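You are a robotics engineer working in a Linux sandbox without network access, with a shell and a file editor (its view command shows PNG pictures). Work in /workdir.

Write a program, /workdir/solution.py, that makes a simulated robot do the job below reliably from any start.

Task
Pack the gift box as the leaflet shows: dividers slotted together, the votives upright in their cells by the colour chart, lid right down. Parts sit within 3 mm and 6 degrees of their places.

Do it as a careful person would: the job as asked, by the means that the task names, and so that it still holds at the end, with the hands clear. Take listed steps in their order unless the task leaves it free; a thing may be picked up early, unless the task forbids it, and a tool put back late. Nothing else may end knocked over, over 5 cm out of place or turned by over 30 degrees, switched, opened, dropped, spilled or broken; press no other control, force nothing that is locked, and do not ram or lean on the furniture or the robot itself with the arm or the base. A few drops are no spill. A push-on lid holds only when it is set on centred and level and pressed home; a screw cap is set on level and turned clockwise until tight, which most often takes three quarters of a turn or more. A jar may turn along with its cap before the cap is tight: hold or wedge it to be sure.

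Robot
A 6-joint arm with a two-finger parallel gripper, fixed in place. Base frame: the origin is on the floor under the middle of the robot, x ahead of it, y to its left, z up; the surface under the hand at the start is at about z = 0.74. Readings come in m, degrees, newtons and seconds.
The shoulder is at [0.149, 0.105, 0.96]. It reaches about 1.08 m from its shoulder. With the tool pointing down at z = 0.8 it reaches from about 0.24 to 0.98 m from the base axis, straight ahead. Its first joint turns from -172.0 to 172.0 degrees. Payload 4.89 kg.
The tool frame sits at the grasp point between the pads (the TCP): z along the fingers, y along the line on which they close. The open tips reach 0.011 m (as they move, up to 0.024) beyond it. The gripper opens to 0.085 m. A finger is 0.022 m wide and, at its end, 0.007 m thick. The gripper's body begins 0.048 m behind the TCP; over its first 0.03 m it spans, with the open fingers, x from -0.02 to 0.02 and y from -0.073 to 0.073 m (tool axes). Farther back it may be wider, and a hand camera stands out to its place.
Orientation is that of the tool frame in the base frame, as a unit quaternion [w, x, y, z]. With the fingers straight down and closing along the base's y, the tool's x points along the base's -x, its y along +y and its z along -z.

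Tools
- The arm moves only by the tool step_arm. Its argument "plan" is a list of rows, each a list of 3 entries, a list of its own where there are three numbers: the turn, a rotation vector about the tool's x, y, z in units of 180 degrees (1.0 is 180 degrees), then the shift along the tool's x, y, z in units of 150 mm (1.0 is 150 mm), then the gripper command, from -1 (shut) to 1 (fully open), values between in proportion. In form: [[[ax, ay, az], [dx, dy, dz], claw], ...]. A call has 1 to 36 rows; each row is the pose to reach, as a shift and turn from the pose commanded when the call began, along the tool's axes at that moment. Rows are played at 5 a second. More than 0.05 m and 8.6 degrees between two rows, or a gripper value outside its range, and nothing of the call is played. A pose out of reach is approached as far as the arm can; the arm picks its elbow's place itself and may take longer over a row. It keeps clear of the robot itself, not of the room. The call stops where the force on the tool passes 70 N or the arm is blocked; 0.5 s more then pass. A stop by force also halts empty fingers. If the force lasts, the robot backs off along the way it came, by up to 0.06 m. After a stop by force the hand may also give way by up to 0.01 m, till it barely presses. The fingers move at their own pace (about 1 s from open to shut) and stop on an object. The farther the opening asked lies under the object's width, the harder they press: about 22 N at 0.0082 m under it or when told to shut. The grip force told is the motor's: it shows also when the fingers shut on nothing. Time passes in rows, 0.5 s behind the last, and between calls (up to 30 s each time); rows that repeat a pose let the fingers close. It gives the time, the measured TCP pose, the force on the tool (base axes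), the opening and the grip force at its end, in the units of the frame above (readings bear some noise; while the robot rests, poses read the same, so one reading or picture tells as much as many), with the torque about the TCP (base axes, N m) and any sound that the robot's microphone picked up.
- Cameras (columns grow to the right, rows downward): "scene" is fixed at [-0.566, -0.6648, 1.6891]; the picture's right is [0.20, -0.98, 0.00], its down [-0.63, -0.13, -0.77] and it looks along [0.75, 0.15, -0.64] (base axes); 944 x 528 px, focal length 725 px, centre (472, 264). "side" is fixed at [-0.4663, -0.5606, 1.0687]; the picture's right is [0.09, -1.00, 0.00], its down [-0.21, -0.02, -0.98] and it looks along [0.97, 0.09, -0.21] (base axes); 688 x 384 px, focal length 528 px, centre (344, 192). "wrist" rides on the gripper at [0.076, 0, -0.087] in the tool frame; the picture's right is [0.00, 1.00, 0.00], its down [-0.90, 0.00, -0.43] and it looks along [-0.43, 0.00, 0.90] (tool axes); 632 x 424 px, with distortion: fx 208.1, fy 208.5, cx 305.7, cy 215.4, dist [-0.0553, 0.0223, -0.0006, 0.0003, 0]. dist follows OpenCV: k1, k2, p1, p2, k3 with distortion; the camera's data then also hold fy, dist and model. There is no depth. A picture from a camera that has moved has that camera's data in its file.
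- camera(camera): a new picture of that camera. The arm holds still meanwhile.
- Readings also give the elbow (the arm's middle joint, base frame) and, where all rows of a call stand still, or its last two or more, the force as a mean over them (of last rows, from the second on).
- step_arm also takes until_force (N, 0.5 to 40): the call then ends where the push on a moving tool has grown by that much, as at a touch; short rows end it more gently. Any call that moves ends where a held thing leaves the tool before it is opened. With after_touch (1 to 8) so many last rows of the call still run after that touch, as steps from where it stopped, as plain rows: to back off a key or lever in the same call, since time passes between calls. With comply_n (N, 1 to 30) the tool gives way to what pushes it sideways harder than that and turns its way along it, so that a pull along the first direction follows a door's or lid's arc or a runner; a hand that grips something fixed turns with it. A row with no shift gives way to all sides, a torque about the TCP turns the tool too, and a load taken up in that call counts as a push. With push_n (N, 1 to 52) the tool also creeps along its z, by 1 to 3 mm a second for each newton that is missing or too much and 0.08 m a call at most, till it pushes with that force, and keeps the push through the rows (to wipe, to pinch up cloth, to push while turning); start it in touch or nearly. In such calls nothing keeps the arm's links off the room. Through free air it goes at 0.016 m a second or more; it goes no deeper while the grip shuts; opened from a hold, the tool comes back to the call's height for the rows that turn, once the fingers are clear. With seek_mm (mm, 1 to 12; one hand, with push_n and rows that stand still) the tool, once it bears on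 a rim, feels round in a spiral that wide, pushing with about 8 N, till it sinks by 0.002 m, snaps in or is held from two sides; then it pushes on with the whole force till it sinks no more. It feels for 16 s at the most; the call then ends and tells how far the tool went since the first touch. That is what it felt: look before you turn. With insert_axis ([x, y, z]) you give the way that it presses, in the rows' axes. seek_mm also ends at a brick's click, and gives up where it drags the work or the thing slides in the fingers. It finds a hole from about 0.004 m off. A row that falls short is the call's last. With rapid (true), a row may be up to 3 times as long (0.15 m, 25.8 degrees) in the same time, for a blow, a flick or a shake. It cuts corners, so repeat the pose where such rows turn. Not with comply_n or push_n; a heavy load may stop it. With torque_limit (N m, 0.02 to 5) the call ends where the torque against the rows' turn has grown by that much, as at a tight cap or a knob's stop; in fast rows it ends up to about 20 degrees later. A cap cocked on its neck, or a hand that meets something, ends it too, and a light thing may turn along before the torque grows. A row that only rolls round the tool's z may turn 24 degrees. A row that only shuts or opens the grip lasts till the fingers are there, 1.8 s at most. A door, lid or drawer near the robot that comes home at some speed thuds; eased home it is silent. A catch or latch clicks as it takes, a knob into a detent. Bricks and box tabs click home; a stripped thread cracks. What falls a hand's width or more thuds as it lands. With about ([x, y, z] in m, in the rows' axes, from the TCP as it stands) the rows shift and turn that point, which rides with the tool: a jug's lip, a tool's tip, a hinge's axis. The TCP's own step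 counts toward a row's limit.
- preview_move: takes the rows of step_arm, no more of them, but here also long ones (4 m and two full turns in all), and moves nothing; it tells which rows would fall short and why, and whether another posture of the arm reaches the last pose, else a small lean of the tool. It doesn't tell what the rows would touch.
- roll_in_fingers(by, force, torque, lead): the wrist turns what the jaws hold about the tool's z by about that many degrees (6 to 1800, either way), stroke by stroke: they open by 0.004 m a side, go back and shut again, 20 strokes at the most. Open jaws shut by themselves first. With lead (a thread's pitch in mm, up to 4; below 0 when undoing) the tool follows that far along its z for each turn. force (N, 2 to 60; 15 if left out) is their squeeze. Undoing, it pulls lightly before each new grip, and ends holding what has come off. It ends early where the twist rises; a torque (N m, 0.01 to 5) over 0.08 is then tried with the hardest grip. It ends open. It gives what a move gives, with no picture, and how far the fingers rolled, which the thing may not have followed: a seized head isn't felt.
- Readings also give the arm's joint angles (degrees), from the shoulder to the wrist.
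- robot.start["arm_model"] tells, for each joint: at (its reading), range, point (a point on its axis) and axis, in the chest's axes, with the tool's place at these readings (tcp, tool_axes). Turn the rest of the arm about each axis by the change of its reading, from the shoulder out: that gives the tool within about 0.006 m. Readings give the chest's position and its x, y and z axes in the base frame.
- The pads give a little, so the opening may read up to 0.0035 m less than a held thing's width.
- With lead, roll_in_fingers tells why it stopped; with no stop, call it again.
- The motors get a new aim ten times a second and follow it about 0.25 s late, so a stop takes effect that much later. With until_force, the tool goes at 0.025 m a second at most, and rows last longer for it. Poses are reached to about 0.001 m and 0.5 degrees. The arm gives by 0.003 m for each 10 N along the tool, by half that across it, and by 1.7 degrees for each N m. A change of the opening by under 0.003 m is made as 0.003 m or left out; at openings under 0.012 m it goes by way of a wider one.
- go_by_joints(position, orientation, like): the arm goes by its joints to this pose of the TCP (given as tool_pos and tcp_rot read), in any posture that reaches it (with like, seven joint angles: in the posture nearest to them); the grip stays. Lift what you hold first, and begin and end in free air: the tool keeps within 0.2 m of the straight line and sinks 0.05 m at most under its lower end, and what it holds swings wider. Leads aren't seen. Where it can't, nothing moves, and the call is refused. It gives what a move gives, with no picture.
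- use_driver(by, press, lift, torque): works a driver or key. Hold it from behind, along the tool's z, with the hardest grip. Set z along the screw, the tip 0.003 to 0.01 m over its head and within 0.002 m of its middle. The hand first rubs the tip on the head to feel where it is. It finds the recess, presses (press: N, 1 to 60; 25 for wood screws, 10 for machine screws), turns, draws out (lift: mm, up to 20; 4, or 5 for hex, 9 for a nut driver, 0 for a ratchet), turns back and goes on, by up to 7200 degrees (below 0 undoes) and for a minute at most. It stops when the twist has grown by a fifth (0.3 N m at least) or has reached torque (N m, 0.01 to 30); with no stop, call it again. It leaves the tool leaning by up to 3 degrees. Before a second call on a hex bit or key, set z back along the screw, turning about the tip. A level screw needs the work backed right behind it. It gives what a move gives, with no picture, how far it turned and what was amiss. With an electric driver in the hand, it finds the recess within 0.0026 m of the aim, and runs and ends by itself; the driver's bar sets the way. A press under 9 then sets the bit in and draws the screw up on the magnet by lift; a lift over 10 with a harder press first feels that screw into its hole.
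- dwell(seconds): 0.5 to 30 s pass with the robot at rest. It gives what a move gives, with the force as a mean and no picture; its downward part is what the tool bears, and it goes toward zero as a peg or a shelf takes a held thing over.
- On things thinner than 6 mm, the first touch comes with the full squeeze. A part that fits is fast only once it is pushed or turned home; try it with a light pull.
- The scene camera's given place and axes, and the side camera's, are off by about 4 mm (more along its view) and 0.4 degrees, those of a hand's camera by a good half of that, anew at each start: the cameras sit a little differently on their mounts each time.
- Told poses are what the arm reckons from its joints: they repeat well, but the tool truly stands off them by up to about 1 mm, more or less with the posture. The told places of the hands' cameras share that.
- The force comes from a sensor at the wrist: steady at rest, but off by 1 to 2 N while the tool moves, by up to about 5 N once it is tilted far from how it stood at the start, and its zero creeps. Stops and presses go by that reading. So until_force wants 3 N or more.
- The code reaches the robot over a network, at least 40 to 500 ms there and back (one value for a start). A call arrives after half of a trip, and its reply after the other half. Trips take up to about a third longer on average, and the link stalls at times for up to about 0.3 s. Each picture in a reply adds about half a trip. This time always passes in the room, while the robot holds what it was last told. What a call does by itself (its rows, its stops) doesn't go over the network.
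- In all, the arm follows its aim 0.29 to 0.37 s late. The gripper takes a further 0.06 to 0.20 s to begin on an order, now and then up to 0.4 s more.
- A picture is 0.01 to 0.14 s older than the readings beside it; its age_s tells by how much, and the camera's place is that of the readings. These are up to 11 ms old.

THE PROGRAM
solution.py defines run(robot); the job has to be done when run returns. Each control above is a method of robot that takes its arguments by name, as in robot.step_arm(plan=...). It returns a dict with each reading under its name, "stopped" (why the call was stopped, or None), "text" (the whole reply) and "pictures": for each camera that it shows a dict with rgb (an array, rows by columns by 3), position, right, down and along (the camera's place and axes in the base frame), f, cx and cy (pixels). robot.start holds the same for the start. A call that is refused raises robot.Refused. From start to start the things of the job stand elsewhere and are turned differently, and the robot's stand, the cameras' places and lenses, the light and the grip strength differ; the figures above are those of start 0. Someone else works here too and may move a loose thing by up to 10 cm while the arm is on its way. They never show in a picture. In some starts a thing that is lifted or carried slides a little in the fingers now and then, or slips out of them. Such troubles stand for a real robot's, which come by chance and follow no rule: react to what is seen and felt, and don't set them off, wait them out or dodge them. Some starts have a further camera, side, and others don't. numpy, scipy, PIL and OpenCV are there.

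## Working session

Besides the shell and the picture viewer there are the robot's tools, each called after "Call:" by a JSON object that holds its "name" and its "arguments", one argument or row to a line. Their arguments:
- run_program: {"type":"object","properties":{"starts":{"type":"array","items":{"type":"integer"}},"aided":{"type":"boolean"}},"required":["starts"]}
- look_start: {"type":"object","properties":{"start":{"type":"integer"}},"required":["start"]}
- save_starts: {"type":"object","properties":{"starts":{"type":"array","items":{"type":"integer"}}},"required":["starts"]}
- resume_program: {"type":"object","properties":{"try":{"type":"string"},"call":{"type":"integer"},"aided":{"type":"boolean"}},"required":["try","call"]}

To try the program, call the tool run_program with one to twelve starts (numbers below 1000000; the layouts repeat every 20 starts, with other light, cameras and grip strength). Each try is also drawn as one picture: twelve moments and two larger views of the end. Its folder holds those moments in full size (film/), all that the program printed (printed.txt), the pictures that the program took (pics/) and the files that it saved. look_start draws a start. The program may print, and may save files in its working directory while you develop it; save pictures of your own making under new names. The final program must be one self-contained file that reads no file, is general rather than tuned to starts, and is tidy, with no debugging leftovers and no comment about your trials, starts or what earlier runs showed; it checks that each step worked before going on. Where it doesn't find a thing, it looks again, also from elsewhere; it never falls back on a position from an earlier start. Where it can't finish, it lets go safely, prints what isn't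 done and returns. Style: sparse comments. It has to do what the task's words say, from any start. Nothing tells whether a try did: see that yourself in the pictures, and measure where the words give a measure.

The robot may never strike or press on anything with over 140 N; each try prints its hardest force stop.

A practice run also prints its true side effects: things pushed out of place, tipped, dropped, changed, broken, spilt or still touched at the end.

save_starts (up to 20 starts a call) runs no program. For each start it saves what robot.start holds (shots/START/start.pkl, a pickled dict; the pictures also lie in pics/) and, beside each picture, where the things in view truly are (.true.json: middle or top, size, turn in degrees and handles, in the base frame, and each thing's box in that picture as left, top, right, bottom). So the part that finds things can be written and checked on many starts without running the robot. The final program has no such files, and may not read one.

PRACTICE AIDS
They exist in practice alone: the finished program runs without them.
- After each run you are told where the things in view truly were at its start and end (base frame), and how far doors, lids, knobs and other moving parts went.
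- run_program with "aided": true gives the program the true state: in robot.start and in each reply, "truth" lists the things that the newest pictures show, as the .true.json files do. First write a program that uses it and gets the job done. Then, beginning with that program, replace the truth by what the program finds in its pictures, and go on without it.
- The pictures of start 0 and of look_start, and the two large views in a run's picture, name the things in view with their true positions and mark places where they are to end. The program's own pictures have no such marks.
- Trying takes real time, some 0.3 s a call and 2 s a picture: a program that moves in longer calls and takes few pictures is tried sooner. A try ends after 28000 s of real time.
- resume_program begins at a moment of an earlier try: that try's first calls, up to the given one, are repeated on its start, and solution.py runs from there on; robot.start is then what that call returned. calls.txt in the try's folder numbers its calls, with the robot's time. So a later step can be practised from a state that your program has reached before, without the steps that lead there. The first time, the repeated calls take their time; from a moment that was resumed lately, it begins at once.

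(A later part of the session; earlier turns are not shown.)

```bash
cd /workdir && sed -n 830,1240p solution.py
```

```text
    def box_area(self):
        """Roughly where the box is: first by a fixed camera's hint, else by looking around."""
        pictures = self.robot.start['pictures']
        hints = [] if 'scene' not in pictures else search(
            [View(pictures['scene'])], BOX_TEMPLATE, range(0, 90, 10), (0, 0), 1.0, pitch=0.008, count=2, spacing=0.1)
        for spot in [pose[:2, 3] for _, pose in hints] + [turn('z', k)[:2, 0] * 0.55 for k in (-40, 0, 40, -80, 80)]:
            if 0.3 < np.linalg.norm(spot) < 0.95:
                score, pose = search([self.overview(spot)], BOX_TEMPLATE, range(0, 90, 6), spot, 0.4, pitch=0.005)[0]
                if score > TEMPLATES['box'][2]:
                    return pose[:2, 3]
        raise Stuck('the box was not found')

    def find_fixtures(self, views, place):
        """Finds the large things in the views. Returns the kinds that weren't seen."""
        unseen = []
        for kind, (template, yaws, least) in TEMPLATES.items():
            known = self.fixtures.get(kind)
            if kind == 'box' and known:
                template, least = PACKED_TEMPLATE, 0.2
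            centre, radius = (known.pose[:2, 3], 0.16) if known and kind != 'lid' else (place, 0.6)
            score, pose = search(views, template, yaws, centre, radius, pitch=0.005)[0]
            if score < least:
                unseen.append(kind)
                continue
            if known:
                pose = turned_like(pose, known.pose, yaws.stop)
            self.fixtures[kind] = Thing(kind, pose)
        return unseen

    def survey(self):
        """Finds the large things, reads the chart and sets the places in the box."""
        self.fixtures, place = {}, self.box_area()
        views = self.overviews(place)
        if self.find_fixtures(views, place):
            self.find_fixtures(views + self.overviews(place, wide=True), place)
        for kind in set(TEMPLATES) - set(self.fixtures):
            raise Setback(f'the {kind} was not found')
        pattern = self.read_chart()
        self.calibrate()
        self.box.pose = turned_like(self.box.pose, self.fixtures['leaflet'].pose, 90)
        cells = [level(x, y, FLOOR) for y in (CELL, 0, -CELL) for x in (-CELL, 0, CELL)]
        self.places = [Thing('card', level(0, y, FLOOR), 'up') for y in (GROOVE, -GROOVE)]
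        self.places += [Thing('card', level(x, 0, FLOOR, 90), 'down') for x in (GROOVE, -GROOVE)]
        self.places += [Thing('votive', cell, colour) for colour in COLOURS
                        for cell, wanted in zip(cells, pattern) if wanted == colour]

    def read_chart(self):
        chart = self.fixtures['chart']
        for x, z in ((0, 0.3), (-0.06, 0.27), (0.06, 0.27)):
            view = self.look_from(pointing_down(carry(chart.pose, (x, -0.1, z)), yaw_of(chart.pose) + 90, 18))
            score, pose = search([view], CHART_TEMPLATE, range(0, 360, 4), chart.pose[:2, 3], 0.14, pitch=0.003)[0]
            pattern = chart_colours(view, pose)
            if score > 0.6 and pattern:
                chart.pose = pose
                return pattern
        raise Setback('the colour chart could not be read')

    def calibrate(self):
        views, box = [], self.box.pose
        for yaw, lean, z in ((-12, 0, 0.9), (-72, 0, 0.84), (-12, 15, 0.85), (48, 0, 0.84)):
            views.append(self.look_from(pointing_down((*box[:2, 3], z), heading(box[:3, 3]) + yaw, lean)))
            if len(views) == 1:
                box = search(views, BOX_TEMPLATE, range(0, 90, 3), box[:2, 3], 0.12, pitch=0.003)[0][1]
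        mount, box, agreement = fit_mount(views, box)
        if min(agreement) < 0.6:
            raise Setback('the views of the box do not agree')
        self.hand.mount, self.box.pose = mount, box

    def refit_box(self, view):
        """Measures the box afresh, past the votives in it and the load in the hand."""
        box, fits = self.box, []
        for x, y in itertools.product((0, -0.005, 0.005), repeat=2):
            start = box.pose @ level(x, y, 0)
            bodies = [carry(start @ place.pose, VOTIVE * 1.05) for place in self.packed if place.kind == 'votive']
            masked = view.without(bodies + self.hand.load_bodies(view.tool))
            fits.append(fit([masked], box_edges, start, (0.01, 0.01, 0.0005, 0, 0, 0.1), (5, 3, 2, 2)))
            if fits[-1][1] > 0.93:
                break
        pose, share = max(fits, key=lambda item: item[1])
        if share < 0.6:
            raise Setback('the box is not where it was')
        box.pose = at_height(pose, np.clip(pose[2, 3], TABLE - 0.001, TABLE + 0.001))

    def in_cell(self, place, view):
        """The votive of the right colour that the view shows upright in this cell, or None."""
        pose = self.box.pose @ place.pose
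        seen, share = place.at(pose).measure(view)
        colour = view.share(place.sort, carry(seen, ring(0.012, VOTIVE_HEIGHT, 12)))
        return place.at(seen) if share > 0.55 and colour > 0.7 and apart(seen, pose) < 0.006 else None

    def inspect_box(self):
        """Measures the box and the votives in it; one that isn't in its cell no longer counts as packed."""
        box = self.box
        view = self.look_from(pointing_down((*box.pose[:2, 3], 0.88), heading(box.pose[:3, 3]) - 12, -10))
        self.refit_box(view)
        found = {place: self.in_cell(place, view) for place in self.packed if place.kind == 'votive'}
        self.packed = [place for place in self.packed if found.get(place, True)]
        return found

    def measure_rack(self):
        """Returns the views that the rack was measured in."""
        rack = self.fixtures['rack']
        above = easiest(pointing_down((*rack.pose[:2, 3], 0.88), yaw_of(rack.pose) + k) for k in (90, 270))
        views = [self.look_from(frame(above[:3, 0] * shift) @ above) for shift in (0.06, -0.02, -0.09)]
        views = [view.without(self.hand.load_bodies(view.tool)) for view in views]
        starts = [rack.pose @ level(0, y, 0) for y in (0, -0.012, 0.012, -0.024, 0.024)]
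        pose, share = max((fit(views, rack_edges, start, (0.01, 0.01, 0, 0, 0, 0.1), (10, 5, 2)) for start in starts),
                          key=lambda item: item[1])
        if share < 0.35:
            raise Setback('the rack is not where it was')
        rack.pose = pose
        return views

    def find_cards(self):
        """The dividers that stand properly in the rack."""
        views, cards = self.measure_rack(), []
        for slot in RACK_SLOTS:
            pose, share = Thing('card', self.fixtures['rack'].pose @ slot).measure(*views)
            dips = notch_depth(views, pose)
            if share > 0.75 and ends_shown(views, pose) > 0.6 and dips:
                cards.append(Thing('card', righted(pose), 'up' if np.mean(dips) > 0.12 else 'down'))
        return cards

    def find_votives(self, views):
        votives, place = [], self.box.pose[:2, 3]
        for colour in COLOURS:
            for score, pose in search(views, votive_template(colour), [0], place, 0.6, pitch=0.003, count=4):
                pose, share = fit(views, votive_edges(colour), pose, (0.01, 0.01, 0, 0, 0, 0), (3, 2))
                if score > 0.7 and share > 0.6 and np.abs((inverse(self.box.pose) @ pose)[:2, 3]).max() > 0.09:
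                    votives.append(Thing('votive', pose, colour))
        return votives

    def missing(self):
        """The places that have no part standing ready for them."""
        spare, short = list(self.loose), []
        for place in self.places:
            if place not in self.packed:
                match = next((thing for thing in spare if thing.like(place)), None)
                if match:
                    spare.remove(match)
                else:
                    short.append(place)
        return short

    def trusted(self, thing):
        """False if the usual pick has twice failed on the thing as it stands."""
        return sum(other.like(thing) and apart(other.pose, thing.pose) < 0.008 for other in self.failures) < 2

    def lid_ready(self, views):
        lid = self.fixtures['lid']
        pose, share = fit(views, lid_edges, lid.pose, ANYHOW)
        lid.pose = level(*pose[:2, 3], TABLE, yaw_of(pose))
        return share > 0.6 and tilt_of(pose) < 3 and pose[2, 3] < TABLE + 0.005 and self.trusted(lid)

    def take_stock(self):
        """Finds everything anew. Returns a part that isn't ready to be picked, if there is one."""
        place = self.box.pose[:2, 3]
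        self.views, self.later_views = self.overviews(place), []
        unseen = self.find_fixtures(self.views, place)
        if unseen:
            self.views += self.overviews(place, wide=True)
            unseen = self.find_fixtures(self.views, place)
        self.loose = list(filter(self.trusted, self.find_votives(self.views)))
        if 'lid' in unseen or not self.lid_ready(self.views):
            self.fixtures.pop('lid', None)
            return Thing('lid', np.eye(4))
        self.inspect_box()
        if any(place.kind == 'card' and place not in self.packed for place in self.places):
            for card in sorted(self.find_cards(), key=lambda card: -apart(card.pose, self.hand.left_at)):
                if self.trusted(card) and any(card.like(place) for place in self.missing()):
                    self.loose.append(card)
        return next(iter(self.missing()), None)

    def look_past_load(self):
        """Finds the large things anew, as far as what the hand holds lets them be seen."""
        place = self.box.pose[:2, 3]
        self.later_views = [view.without(self.hand.load_bodies(view.tool)) for view in self.overviews(place)]
        self.find_fixtures(self.later_views, place)

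    def free_spots(self, radius):
        """Places of bare table within easy reach, the roomiest first."""
        steps = span(0.9, 0.01)
        spots = grid(steps, steps, [TABLE]).reshape(len(steps), -1, 3)

        def bareness(views):
            seen = [(view, view.project(spots)) for view in views]
            return sum(view.open_at(at) * (2 * view.read(view.layer('table'), at) - 1) for view, at in seen)

        bare = ndimage.median_filter((bareness(self.views) > 0) & (bareness(self.later_views) > -1.5), 3)
        spots = spots.reshape(-1, 3)
        gaps = np.minimum(ndimage.distance_transform_edt(bare, 0.01).ravel(),
                          KDTree(self.obstacles()[:, :2]).query(spots[:, :2])[0])
        handy = (self.box.pose[:2, 3] + self.fixtures['rack'].pose[:2, 3]) / 2
        merit = (np.minimum(gaps, 0.14) - 0.2 * np.abs(np.linalg.norm(spots[:, :2], axis=1) - 0.62)
                 - 0.15 * np.linalg.norm(spots[:, :2] - handy, axis=1))
        chosen = []
        for k in sorted(np.flatnonzero(gaps > radius), key=lambda k: -merit[k]):
            if len(chosen) < 10 and all(np.linalg.norm(spots[k] - other) > 0.04 for other in chosen):
                chosen.append(spots[k])
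        return chosen


def retreat(pose):
    """The steepest way up that keeps the pads from rubbing on what is between them."""
    return unit(UP - pose[:3, 1] * pose[2, 1])


def backed(pose, distance):
    return frame(retreat(pose) * distance) @ pose


class Job(Bench):
    """Packs the box, step by step."""

    def sight(self, thing, limit):
        pose, share = thing.measure(self.hand.look())
        if share < 0.6 or apart(righted(pose), thing.pose) > limit:
            raise Setback(f'the {thing} is not where it was')
        return righted(pose)

    def reach_for(self, grasp):
        hand = self.hand
        if not (hand.move(backed(grasp, 0.03)) and hand.feel(grasp)):
            hand.move(backed(hand.aim, 0.03))
            raise Setback('the fingers touched something')

    def close_on(self, thing, width, opening=0.0):
        hand = self.hand
        wide = hand.opening
        hand.set_fingers(opening)
        if not (hand.squeezing and abs(hand.width - width) < min(0.004, width / 2)):
            hand.set_fingers(wide)
            hand.move(backed(hand.aim, 0.04))
            raise Setback(f'the grip missed the {thing}')
        self.loose = [other for other in self.loose if other is not thing]
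        hand.load, hand.grip = thing.at(inverse(hand.aim) @ thing.pose), hand.width

    def pick(self, thing, grasp, opening, width):
        """Picks a thing that stands ready, looking at it from above and again before the fingers close."""
        self.failures.append(copy.copy(thing))
        self.travel(raised(grasp, 0.055), opening)
        seen = self.sight(thing, 0.01)
        grasp, thing.pose = seen @ inverse(thing.pose) @ grasp, seen
        self.reach_for(grasp)
        self.sight(thing, 0.003)
        self.close_on(thing, width)
        self.failures.pop()

    def goal_for(self, pose, turns):
        """The hand's pose that sets the load at this pose, or at one that is the same but for a turn."""
        return easiest(pose @ level(0, 0, 0, k) @ inverse(self.hand.load.pose) for k in turns)

    def check_load(self, view, spread):
        """Measures how the load sits in the fingers now."""
        load = self.hand.load
        seen, share = fit([view], load.edges, view.tool @ load.pose, spread)
        if share > 0.55:
            load.pose = inverse(view.tool) @ seen
        return share > 0.55

    def release(self, opening):
        self.hand.let_go(opening)
        self.hand.move(backed(self.hand.aim, 0.05))

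    def slot_card(self, holder, slot, mouth, slack):
        """Lowers the held divider into a slot of the box or the rack, and lets go of it there."""
        hand = self.hand
        goal = self.goal_for(holder.pose @ slot, (0, 180))
        view = self.look_from(frame(0.012 * goal[:3, 0]) @ raised(goal, mouth + 0.014))
        if holder is self.box:
            self.refit_box(view)
        self.check_load(view, (0.005, 0.001, 0, 0, 0, 0.02))
        goal = turned_like(holder.pose @ slot, goal @ hand.load.pose, 180) @ inverse(hand.load.pose)
        hand.move(raised(goal, mouth + 0.008))
        if hand.feel(raised(goal, mouth + 0.002), 6):
            hand.wiggle(raised(goal, mouth + 0.002), 0.008)
        hand.feel(raised(goal, -0.004), 6)
        hand.press(6)
        if hand.pose[2, 3] > goal[2, 3] + slack:
            hand.move(raised(hand.aim, 0.045), stride=0.015)
            raise Setback('the divider did not go down')
        hand.let_go(0.016)
        hand.move(raised(hand.aim, 0.03))

    def pack_card(self, card, place):
        hand = self.hand
        grasp = easiest(pointing_down(card.pose[:3, 3] + (0, 0, 0.034), yaw_of(card.pose) + k) for k in (0, 180))
        self.pick(card, grasp, 0.028, CARD_THICKNESS)
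        hand.move(raised(hand.aim, 0.025), stride=0.015)
        self.slot_card(self.box, place.pose, RIM - FLOOR, 0.008)
        hand.set_fingers(0.0)
        top = carry(self.box.pose @ place.pose, (0, 0.0035, CARD_HEIGHT + tip_length(0)))
        home = pointing_down(top, facing(hand.aim))
        hand.feel(raised(home, -0.004), 4)
        hand.press(6)
        height = hand.pose[2, 3] - home[2, 3]
        hand.move(raised(home, 0.04))
        self.refit_box(hand.look())
        if abs(height) > 0.002:
            raise Setback('the divider is not right down')
        self.packed.append(place)

    def pack_votive(self, votive, place):
        hand, points = self.hand, self.obstacles(votive)
        top = votive.pose[:3, 3] + (0, 0, VOTIVE_HEIGHT - 0.017 + tip_length(0.038))
        options = [pointing_down(top, yaw_of(self.box.pose) + k) for k in range(0, 360, 15)]
        grasp = max((pose for pose in options if abs(twist(pose)) < 98),
                    key=lambda pose: min(clearance(pose, 0.056, points), 0.012) - 2e-5 * abs(twist(pose)))
        votive.pose = level(*votive.pose[:3, 3], facing(grasp))
        self.pick(votive, grasp, 0.056, VOTIVE_WIDTH)
        hand.load.pose[0, 3] -= SIGHTING_BIAS
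        diagonals = (45, 135, 225, 315)
        view = self.look_from(raised(self.goal_for(self.box.pose @ place.pose, diagonals), 0.072))
        self.refit_box(view)
        goal = self.goal_for(self.box.pose @ place.pose, diagonals)
        hand.move(raised(goal, 0.045))
        hand.feel(raised(goal, -0.006), 4)
        if hand.pose[2, 3] > goal[2, 3] + 0.002:
            hand.press(4)
        if hand.pose[2, 3] > goal[2, 3] + 0.014:
            raise Setback(f'the {votive} did not go down')
        self.release(0.048)
        view = hand.look()
        self.packed.append(place)
        self.refit_box(view)
        if not self.in_cell(place, view):
            self.packed.remove(place)
            raise Setback(f'the {votive} does not sit right')

    def centre_votives(self):
        """Sets down anew every votive that stands off the middle of its cell. True if there was none."""
        found = self.inspect_box()
        if not all(found.values()):
            raise Setback('a votive is not in its cell')
        askew = [place for place, votive in found.items() if apart(votive.pose, self.box.pose @ place.pose) > 0.0024]
        for place in askew:
            self.packed.remove(place)
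            self.pack_votive(found[place], place)
        return not askew

    def close(self):
        if not self.centre_votives():
            self.centre_votives()
        hand, lid = self.hand, self.fixtures['lid']
        knob = lid.pose[:3, 3] + (0, 0, LID_HEIGHT + 0.0025 + tip_length(0.025))
        grasps = [pointing_down(knob, heading(knob), lean) for lean in (0, 8, 16, 24, 30)]
        margin = frame(0.01 * unit(knob * (1, 1, 0)) + 0.09 * UP)
        grasp = next((pose for pose in grasps if hand.reaches(margin @ pose)), grasps[-1])
        self.pick(lid, grasp, 0.05, KNOB_WIDTH)
        del self.fixtures['lid']
        seat, quarters = level(0, 0, 0.008), (0, 90, 180, 270)
        goal = self.goal_for(self.box.pose @ seat, quarters)
        view = self.look_from(frame(-0.07 * unit(goal[:3, 0] * (1, 1, 0))) @ raised(goal, 0.072))
        self.refit_box(view)
        if not self.check_load(view, ANYHOW):
            raise Setback('the lid has shifted in the fingers')
        goal = self.goal_for(self.box.pose @ seat, quarters)
        hand.move(raised(goal, 0.072), raised(goal, 0.06))
        hand.feel(raised(goal, -0.008), 5)
        if hand.pose[2, 3] > goal[2, 3] + 0.015:
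            hand.wiggle(at_height(goal, hand.pose[2, 3]), 0.005)
        hand.press(6)
        if hand.pose[2, 3] > goal[2, 3] + 0.012:
            raise Setback('the lid did not go down')
        hand.press(16)
        lid.pose = self.box.pose @ seat
        self.fixtures['lid'] = lid
        self.release(0.05)
        hand.move(raised(hand.aim, 0.03))
        lid.pose, share = fit([hand.look()], lid_edges, lid.pose, ANYHOW)
        offset = (inverse(self.box.pose @ seat) @ lid.pose)[:3, 3]
        if share < 0.6 or offset[2] > 0.003 or tilt_of(lid.pose) > 2 or np.linalg.norm(offset[:2]) > 0.006:
            raise Setback('the lid is not right down')

    def pack(self):
        for place in self.places:
            if place not in self.packed:
                near = np.eye(4) if place.kind == 'card' else self.box.pose
                part = min(filter(place.like, self.loose), key=lambda thing: apart(thing.pose, near))
                (self.pack_card if place.kind == 'card' else self.pack_votive)(part, place)


BOTH_WAYS = (DOWN, DOWN @ turn('z', 180))
HULLS = {**SOLIDS, **BODIES, 'knob': np.vstack([ring(0.014, z, 8) for z in (LID_HEIGHT, 0.085)])}


def palette(thing):
    shades = {'card': WOOD, 'rack': WOOD, 'knob': WOOD, 'lid': 'green|ribbon', 'box': 'green'}
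    return shades.get(thing.kind) or (shaded(thing.sort) if thing.sort else '|'.join(KINDS))


def roughness(view, blur):
    light = cv2.GaussianBlur(np.log(view.channel('light') + 10), (0, 0), 0.7)
    slope = np.hypot(cv2.Sobel(light, -1, 1, 0), cv2.Sobel(light, -1, 0, 1)) / 8
    return cv2.GaussianBlur(np.clip(slope / 0.04 - 0.2, 0, 1) * (1 - view.hidden), (0, 0), blur)


def likeness(view, area, rim, body, poses):
    """For each pose, the sum of one map over the body's outline and of another along it."""
    corners = view.project(body @ poses[:, :3, :3].transpose(0, 2, 1) + poses[:, None, :3, 3])
    corners = np.clip(corners, 0, np.array(area.shape[::-1]) - 2)
    lows, highs = corners.min(1).astype(int), corners.max(1).astype(int) + 2
    scores = []
    for points, (left, top), (right, bottom) in zip(np.int32((corners - lows[:, None]) * 16), lows, highs):
        hull, mask = cv2.convexHull(points), np.zeros((bottom - top, right - left), np.uint8)
        cv2.polylines(mask, [hull], True, 1, shift=4)
        along = cv2.mean(rim[top:bottom, left:right], mask)[0] * cv2.arcLength(hull, True) / 16
        cv2.fillConvexPoly(mask, hull, 1, shift=4)
        scores.append(along + cv2.mean(area[top:bottom, left:right], mask)[0] * cv2.contourArea(hull) / 256)
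    return np.array(scores)
```

```bash
cd /workdir && sed -n 1240,1640p solution.py
```

```text
    return np.array(scores)


def locate(views, evidence, part, cloud, random):
    """Finds a part in any attitude near a cloud of points, by a random search for the outline that suits best."""
    body, count = BODIES[part.kind], 3000
    middle, size = (body.min(0) + body.max(0)) / 2, np.ptp(body, axis=0)
    body = (body - middle)[::3 if part.kind == 'votive' else 1]
    first, second = random.choice(cloud, (2, count)) + random.normal(0, 0.003, (2, count, 3))
    yaws = np.arctan2(*(second - first)[:, 1::-1].T)
    angles = np.c_[yaws, random.normal(0, 0.2, count), random.normal(0, 0.3 if part.kind == 'lid' else 3, count)]
    poses = np.tile(np.eye(4), (count, 1, 1))
    poses[:, :3, :3] = Rotation.from_euler('ZYX', angles).as_matrix()
    slack = np.maximum(size[0] - np.linalg.norm(second - first, axis=1), 0) / 2
    poses[:, :3, 3] = (first + second) / 2 + poses[:, :3, 0] * random.uniform(-slack, slack)[:, None]
    for blur, kept, rounds, shift in ((3, 60, 6, 0.005), (2, 24, 10, 0.003), (1, 8, 14, 0.0015), (0.6, 3, 16, 0.0007)):
        maps = []
        for view, colour in zip(views, evidence):
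            rough = roughness(view, blur)
            doubtful = (colour == 0) * (1 - view.hidden)
            maps.append((view, colour + doubtful * np.float32(0.1 - 0.7 * rough * (part.kind == 'card')), 3 * rough))

        def score(options):
            return sum(likeness(*item, body, options) for item in maps)

        scores = score(poses)
        best = np.argsort(-scores)[:kept]
        poses, scores = poses[best], scores[best]
        lever = np.hypot(size[[1, 0, 0]], size[[2, 2, 1]]) / 2
        for _ in range(rounds):
            steps = random.normal(0, shift, (kept * 12, 6)) * (random.random((kept * 12, 6)) < 0.5)
            moves = np.tile(np.eye(4), (len(steps), 1, 1))
            moves[:, :3, 3], moves[:, :3, :3] = steps[:, :3], Rotation.from_rotvec(steps[:, 3:] / lever).as_matrix()
            tried = np.repeat(poses, 12, 0) @ moves
            gains = score(tried).reshape(kept, 12)
            better = gains.max(1) > scores
            poses[better] = tried.reshape(kept, 12, 4, 4)[np.arange(kept), gains.argmax(1)][better]
            scores = np.maximum(scores, gains.max(1))
    return poses[scores.argmax()] @ frame(-middle)


def laid_flat(card):
    """The nearest pose in which a divider lies flat on the table, the rack or the lid."""
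    x, y, z = carry(card, (0, 0, CARD_HEIGHT / 2))
    ground = min(TABLE + np.array([0, RAILS, LID_HEIGHT]), key=lambda height: abs(height - z))
    return (level(x, y, ground + CARD_THICKNESS / 2, yaw_of(card)) @ frame(axes=turn('x', np.copysign(90, card[2, 1])))
            @ level(0, 0, -CARD_HEIGHT / 2))


def right_way_up(views, part, pose):
    """Refines a stray part's pose and picks the end or edge it should stand on. Also gives the edges' agreement."""
    if part.kind == 'lid':
        return fit(views, lid_edges, pose, ANYHOW)
    flip = frame((0, 0, BODIES[part.kind][:, 2].max()), turn('x', 180))
    if part.kind == 'votive':
        fits = [fit(views, part.edges, start, ANYHOW[:5] + (0,), (4, 2, 1)) for start in (pose, pose @ flip)]
        return max(fits, key=lambda item: item[1])
    pose, share = fit(views, card_edges, pose, ANYHOW, (4, 3, 2, 1.5))
    flat, flat_share = fit(views, card_edges, laid_flat(pose), (0.01, 0, 0.01, 0, 0.1, 0), (4, 3, 2, 1.5))
    if flat_share > 0.82 * share and angle_between(flat, pose) < 15:
        pose, share = flat, flat_share
    options = [pose, pose @ flip]
    slots = grid([-GROOVE, GROOVE], [0], np.linspace(0.019, 0.026, 4))
    slots = np.vstack([slots + (x, 0, 0) for x in (-0.002, 0, 0.002)])
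    marks = [sum(view.read(roughness(view, 0.6), view.project(carry(option, slots))).mean()
                 * abs(unit(view.pose[:3, 3] - pose[:3, 3]) @ pose[:3, 1]) for view in views) for option in options]
    return options[np.argmax(marks) if part.sort == 'up' else np.argmin(marks)], share


class Grip:
    """A way to take hold of a part or to let go of it, as poses of the hand.

    The hand goes in at `entry` and closes at `closing`; once the part has swung into the fingers it has it at `hold`.
    """

    def __init__(self, hold, opening, width, merit, entry=None, closing=None):
        self.hold, self.opening, self.width, self.merit = hold, opening, width, merit
        self.entry, self.closing = (hold if pose is None else pose for pose in (entry, closing))

    def on(self, pose):
        return Grip(pose @ self.hold, self.opening, self.width, self.merit, pose @ self.entry, pose @ self.closing)

    def ease(self):
        return self.merit - lean_of(self.entry) / 40 - max(0, abs(twist(self.entry)) - 60) / 60

    def room(self, points, load):
        """How far the hand stays from the points on its way in; 0 if the table or they are in the fingers' way."""
        lowest = min(underside(self.entry, opening) for opening in (self.opening, min(self.opening, 0.036)))
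        if lowest < -0.0015 * (lean_of(self.entry) < 5) or clearance(self.closing, self.width, points) <= 0:
            return 0.0
        return min(clearance(backed(self.entry, back), self.opening, points, load) for back in (0, 0.012, 0.025, 0.05))


def tips_at(point, axes, beyond, width):
    return frame(np.array(point) + axes[:, 2] * (beyond - tip_length(width)), axes)


def face_grips():
    """Grips on a divider's faces. A hand that comes at an angle first lifts the near edge with one pad."""
    flips = ((np.eye(4), 4), (frame((0, 0, CARD_HEIGHT), turn('x', 180)), 0))
    rolls = (0, -15, 15, -30, 30, -40, 40)
    for (flip, merit), axes, x, pitch, roll, depth, opening in itertools.product(
            flips, BOTH_WAYS, (0, -0.02, 0.02, -0.04, 0.04), (0, -20, 20), rolls, (0.009, 0.017), (0.014, 0.024)):
        edge, angle = np.array([x, 0, CARD_HEIGHT]), np.radians(abs(roll))
        aside = min(opening / 2 - 0.0025, CARD_HEIGHT * np.sin(angle))
        if opening / 2 + aside - depth * np.tan(angle) > 0.005:
            hold, swing = tips_at(edge, turn('y', pitch) @ axes, depth, 0), frame(axes=turn('x', roll))
            closing = swing @ hold
            entry = frame(edge - carry(swing, edge) - np.sign(roll) * aside * swing[:3, 1]) @ closing
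            worth = merit - abs(x) * 15 - abs(pitch) / 40 - abs(roll) / 25 + depth * 50 + opening * 20
            yield Grip(hold, opening, CARD_THICKNESS, worth, entry, closing).on(flip)


def edge_grips(merit):
    """Light grips across a divider that lies flat."""
    for axes, side, x, depth, opening in itertools.product(
            BOTH_WAYS, (90, -90), (0, -0.02, 0.02, -0.04, 0.04), (0.001, 0.0025, 0.004), (0.037, 0.046)):
        yield Grip(tips_at((x, 0, CARD_HEIGHT / 2), turn('x', side) @ axes, depth, CARD_HEIGHT), opening, CARD_HEIGHT,
                   merit - abs(x) * 15 + depth * 100 + opening * 20)


def knob_grips():
    for yaw, lean in itertools.product(range(0, 360, 15), (0, 15, 30)):
        axes = turn('z', yaw) @ DOWN @ turn('y', -lean)
        yield Grip(tips_at((0, 0, LID_HEIGHT + 0.011), axes, 0.008 - lean / 6000, 0.025), 0.05, KNOB_WIDTH, -lean / 30)


def votive_grips():
    """Grips across a votive, best from its top end, so that it can be stood up."""
    merits = {0: 3, 15: 2.8, 30: 2.6, 40: 2.4, 50: 2, 70: 0, 90: 0, 110: 0}
    for slant, yaw, axes, opening in itertools.product(merits, range(0, 360, 15), BOTH_WAYS, (0.058, 0.047)):
        hold = tips_at((0, 0, 0.04 if slant < 60 else 0.027), turn('z', yaw) @ turn('y', slant) @ axes, 0.008, 0.038)
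        yield Grip(hold, opening, VOTIVE_WIDTH, merits[slant] - (opening < 0.05) / 2)


def grips(part):
    if part.kind != 'card':
        return knob_grips() if part.kind == 'lid' else votive_grips()
    on_lid = part.pose[2, 3] > TABLE + LID_HEIGHT - 0.003
    return [*face_grips(), *edge_grips(-1.5 if on_lid else 1.5)]


def gaze(spot, yaw, slant, distance):
    """The hand's pose from which its camera sees the spot, this far off the vertical."""
    pose = pointing_down((0, 0, 0), yaw, slant - 17)
    eye = spot + distance * turn('z', yaw) @ (-np.sin(np.radians(slant)), 0, np.cos(np.radians(slant)))
    return frame(eye - pose[:3, :3] @ CAMERA_AT) @ pose


class Rescuer(Job):
    """Gets parts that have fallen or jammed back to where they can be picked as usual."""

    def __init__(self, robot):
        super().__init__(robot)
        self.random = np.random.default_rng(0)

    def evidence(self, view, part):
        """+1 where the part's colour shows and no known thing accounts for it, -1 where another colour shows."""
        known = self.everything()
        known += [Thing('knob', thing.pose) for thing in known if thing.kind == 'lid']
        explained = np.zeros_like(view.hidden)
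        for thing in known:
            if set(palette(thing).split('|')) & set(palette(part).split('|')):
                explained |= view.outline(carry(thing.pose, HULLS[thing.kind]))
        explained = cv2.dilate(explained, np.ones((7, 7), np.uint8))
        shown = view.layer(palette(part))
        return np.float32((shown * (1 - explained) + shown - 1) * (1 - view.hidden))

    def spot_stray(self, views, part, hint, radius):
        """The cloud of points near the hint where most of the part's colour is unaccounted for, or None."""
        steps = np.linspace(-radius, radius, 201)
        maps = [self.evidence(view, part) for view in views]
        planes = []
        for z in np.arange(0.002, 0.08, 0.006):
            points = grid(hint[0] + steps, hint[1] + steps, [TABLE + z]).reshape(len(steps), -1, 3)
            seen = np.array([view.read(found, view.project(points)) for view, found in zip(views, maps)])
            planes.append(((seen > 0.5).sum(0) >= 2) & ((seen < -0.5).sum(0) < len(views) / 4))
        planes = np.array(planes)
        density = ndimage.gaussian_filter(np.float32(planes.any(0)), 1.5 / radius)
        weighted = density * np.exp(-np.hypot(steps[:, None], steps) / 0.25)
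        i, j = np.unravel_index(weighted.argmax(), density.shape)
        if density[i, j] < 0.008:
            return None
        layers, rows, columns = np.nonzero(planes)
        near = np.hypot(steps[rows] - steps[i], steps[columns] - steps[j]) < (0.04 if part.kind == 'votive' else 0.16)
        return np.c_[hint[0] + steps[rows], hint[1] + steps[columns], TABLE + 0.002 + 0.006 * layers][near]

    def find_stray(self, part):
        hint = np.append(self.hand.left_at[:2, 3], TABLE + 0.025)
        cloud = self.spot_stray(self.views, part, hint, 0.55)
        if cloud is None:
            cloud = self.spot_stray(self.views + self.overviews(hint, wide=True), part, hint, 0.7)
        spot = hint if cloud is None else cloud.mean(0)
        views = self.close_views(spot, part)
        cloud = self.spot_stray(views, part, spot, 0.2)
        evidence, fits = [self.evidence(view, part) for view in views], [(None, 0.0)]
        while cloud is not None and len(fits) < 5 and fits[-1][1] < 0.8:
            fits.append(right_way_up(views, part, locate(views, evidence, part, cloud, self.random)))
        pose, share = max(fits, key=lambda item: item[1])
        if share < 0.45:
            raise Setback(f'the {part} was not found')
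        return part.at(pose)

    def close_views(self, spot, part):
        """Views from all round the spot, a little different each time."""
        views, points = [], self.obstacles()
        distance = {'votive': 0.21, 'card': 0.24, 'lid': 0.33}[part.kind]
        stations = np.array([(-80, 30), (0, 35), (0, 5), (80, 30)]) + self.random.uniform(-1, 1, (4, 2)) * (15, 4)
        for yaw, slant in stations:
            options = [gaze(spot, heading(spot) - 24 + yaw * share, slant, distance + extra)
                       for share in (1, 0.7, 0.4) for extra in (0, 0.05)]
            for pose in options:
                if clearance(pose, 0.085, points) > 0.02 and self.within_reach(0.085, pose):
                    views.append(self.look_from(pose))
                    break
        return views

    def choose(self, options, points, load=None):
        """The best of these grips that leaves room for the hand and that the arm can reach, or None."""
        options = [grip for grip in options if lean_of(grip.entry) < 60 and abs(twist(grip.entry)) < 135]
        ranked = []
        for grip in sorted(options, key=Grip.ease, reverse=True):
            if len(ranked) == 12 and grip.ease() < ranked[-1][0]:
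                break
            room = grip.room(points, load)
            if room > 0.0015:
                ranked.append((grip.ease() - 200 * max(0.008 - room, 0), grip))
                ranked = sorted(ranked, key=lambda item: -item[0])[:12]
        for _, grip in ranked:
            if self.within_reach(grip.opening, backed(grip.entry, 0.05), grip.entry):
                return grip
        return None

    def rescue(self, part):
        hand, stray = self.hand, self.find_stray(part)
        points = self.obstacles()
        self.loose.append(stray)
        grip = self.choose([grip.on(stray.pose) for grip in grips(stray)], points)
        if grip is None:
            self.drag(stray, points)
            return
        by_edges = grip.width == CARD_HEIGHT
        self.descend(grip.entry, grip.opening, 0.005)
        hand.move(hand.aim @ inverse(grip.entry) @ grip.closing, stride=0.005)
        self.close_on(stray, grip.width, grip.width - 0.002 if by_edges else 0.0)
        hand.load.pose = inverse(grip.hold) @ stray.pose
        hand.move(backed(hand.aim, 0.05), stride=0.012)
        self.set_down()

    def descend(self, goal, opening, slack):
        """Takes the empty hand down to the goal, or to a touch within the slack of it."""
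        hand = self.hand
        self.travel(backed(goal, 0.05), opening)
        hand.move(backed(goal, 0.025))
        if not hand.feel(goal, 3.5):
            if hand.pose[2, 3] > goal[2, 3] + slack:
                hand.move(backed(hand.aim, 0.04))
                raise Setback('the fingers touched something')

    def drag(self, stray, points):
        """Draws a part that lies too close to something into the open, with the fingertips on top of it."""
        hand, body = self.hand, carry(stray.pose, SOLIDS[stray.kind])
        tree, middle = KDTree(points[points[:, 2] > body[:, 2].min() + 0.001]), body.mean(0)
        shift = max(ring(0.02, 0, 24), key=lambda shift: sum(
            np.sort(tree.query(body + shift * share)[0])[:len(body) // 4].mean() for share in (0.2, 0.6, 1)))
        opening = 0.04 if stray.kind == 'card' else 0.0
        card_top = (CARD_THICKNESS + CARD_HEIGHT * abs(stray.pose[2, 2])) / 2
        top = middle + UP * {'card': card_top, 'votive': 0.018, 'lid': 0.04}[stray.kind]
        touches = [tips_at(top, turn('z', yaw_of(stray.pose) + k) @ DOWN, 0, opening) for k in (90, 270)]
        grip = self.choose([Grip(pose, opening, opening, 0) for pose in touches], points)
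        if grip is None:
            raise Setback(f'there is no room to take hold of the {stray}')
        self.descend(raised(grip.entry, -0.003), opening, 0.02)
        hand.play(waypoints([hand.aim, frame(shift) @ hand.aim], 0.003), push_n=3)
        hand.left_at, hand.aim, hand.unsure = hand.pose, hand.pose, True
        hand.move(raised(hand.aim, 0.05))

    def set_down(self):
        """Puts what the hand holds where it can be picked as usual, or at least more easily."""
        hand, load = self.hand, self.hand.load
        hand.move(backed(hand.aim, max(0.0, 0.08 - underside(hand.aim, hand.width, load))), stride=0.015)
        upright = load.pose[:3, :3].T
        if load.kind != 'card':
            self.onto_table([upright, DOWN])
        elif hand.grip > 0.015:
            self.onto_lid() if 'lid' in self.fixtures else self.onto_table([DOWN])
        elif upright[2, 2] < 0:
            self.into_rack()
        else:
            self.onto_table([DOWN @ turn('x', roll) for roll in (25, -25)])

    def into_rack(self):
        views, rack = self.measure_rack(), self.fixtures['rack']
        bare = [slot for slot in RACK_SLOTS if ends_shown(views, rack.pose @ slot) < 0.3]
        if not bare:
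            raise Setback('no free slot was seen in the rack')
        self.slot_card(rack, bare[self.random.integers(len(bare))], 0.018, 0.018)

    def lower(self, goal):
        """Lowers the load until something bears it, at about the goal."""
        self.travel(raised(goal, 0.04))
        if self.hand.feel(raised(goal, -0.025), 3.5):
            raise Setback(f'the {self.hand.load} found no support')

    def onto_table(self, attitudes):
        hand, load, options = self.hand, self.hand.load, []
        spots = self.free_spots({'card': 0.05, 'votive': 0.035, 'lid': 0.11}[load.kind])
        for (rank, axes), yaw in itertools.product(enumerate(attitudes), range(0, 360, 30)):
            pose = frame(axes=turn('z', yaw) @ axes)
            corners = carry(pose @ load.pose, BODIES[load.kind])
            foot, top = np.append(corners[:, :2].mean(0), corners[:, 2].min()), (pose @ load.pose)[:3, 2]
            options += [Grip(frame(spot - foot) @ pose, hand.grip + 0.014, hand.grip,
                             -4 * rank - 0.05 * k - top[:2] @ unit(spot[:2])) for k, spot in enumerate(spots)]
        grip = self.choose(options, self.obstacles(), load)
        if grip is None:
            raise Stuck(f'there is no room to put down the {load}')
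        self.lower(grip.hold)
        if load.kind == 'lid':
            hand.press(6)
            self.fixtures['lid'] = load.at(grip.hold @ load.pose)
        self.release(grip.opening)

    def onto_lid(self):
        """Lays a divider that is held by its edges on the lid, its top edge jutting out for a finger to get under."""
        hand, lid = self.hand, self.fixtures['lid']
        jutting = frame((0, CARD_HEIGHT - 0.0925, LID_HEIGHT + CARD_THICKNESS / 2), turn('x', 90))
        cards = [lid.pose @ level(0, 0, 0, side) @ jutting @ level(0, 0, 0, face)
                 for side in range(0, 360, 90) for face in (0, 180)]
        grip = self.choose([Grip(card @ inverse(hand.load.pose), 0.04, hand.grip, -3 * card[:2, 2] @ unit(card[:2, 3]))
                            for card in cards], self.obstacles(lid))
        if grip is None:
            raise Stuck('the lid is out of reach')
        view = self.look_from(raised(grip.hold, 0.06))
        seen, share = lid.measure(view.without(hand.load_bodies(view.tool)))
        if share < 0.5:
            del self.fixtures['lid']
            raise Setback('the lid is not where it was')
        goal, lid.pose = seen @ inverse(lid.pose) @ grip.hold, seen
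        self.lower(goal)
        self.release(grip.opening)


class Packer(Rescuer):
    """Works towards the packed box from whatever state the table is in."""

    def attempt(self):
        """Takes the job one stage further. True once it is done."""
        if self.hand.load:
            self.look_past_load()
            self.set_down()
        if not self.places:
            self.survey()
        stray = self.take_stock()
        if stray:
            self.rescue(stray)
        elif len(self.packed) < len(self.places):
            self.pack()
        else:
            self.close()
            return True
        return False

    def work(self):
        for _ in range(ATTEMPTS):
            try:
                if self.attempt():
                    return
            except (Setback, self.robot.Refused, ValueError, cv2.error) as reason:
                print(f'Setback: {reason}.')
        raise Stuck('too many setbacks')

    def withdraw(self):
        """Lowers whatever is still held until it touches, lets go of it and lifts the hand clear."""
        hand = self.hand
        with contextlib.suppress(Setback, self.robot.Refused):
            if hand.load:
                hand.feel(raised(hand.aim, -0.005 - underside(hand.aim, hand.width, hand.load)))
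                self.release(hand.grip + 0.014)
        with contextlib.suppress(Setback, self.robot.Refused):
            hand.move(at_height(hand.aim, max(hand.aim[2, 3], TABLE + 0.25)))

    def left_to_do(self):
        parts = [f'a {place}' for place in self.places if place not in self.packed]
        return ', '.join((parts if self.places else ['the dividers', 'the votives']) + ['the lid'])


def run(robot):
    job = Packer(robot)
    try:
        job.work()
        print('The box is packed and its lid is down.')
    except Exception as reason:
        print(f'Giving up: {reason}. Not in place: {job.left_to_do()}.')
    job.withdraw()
```

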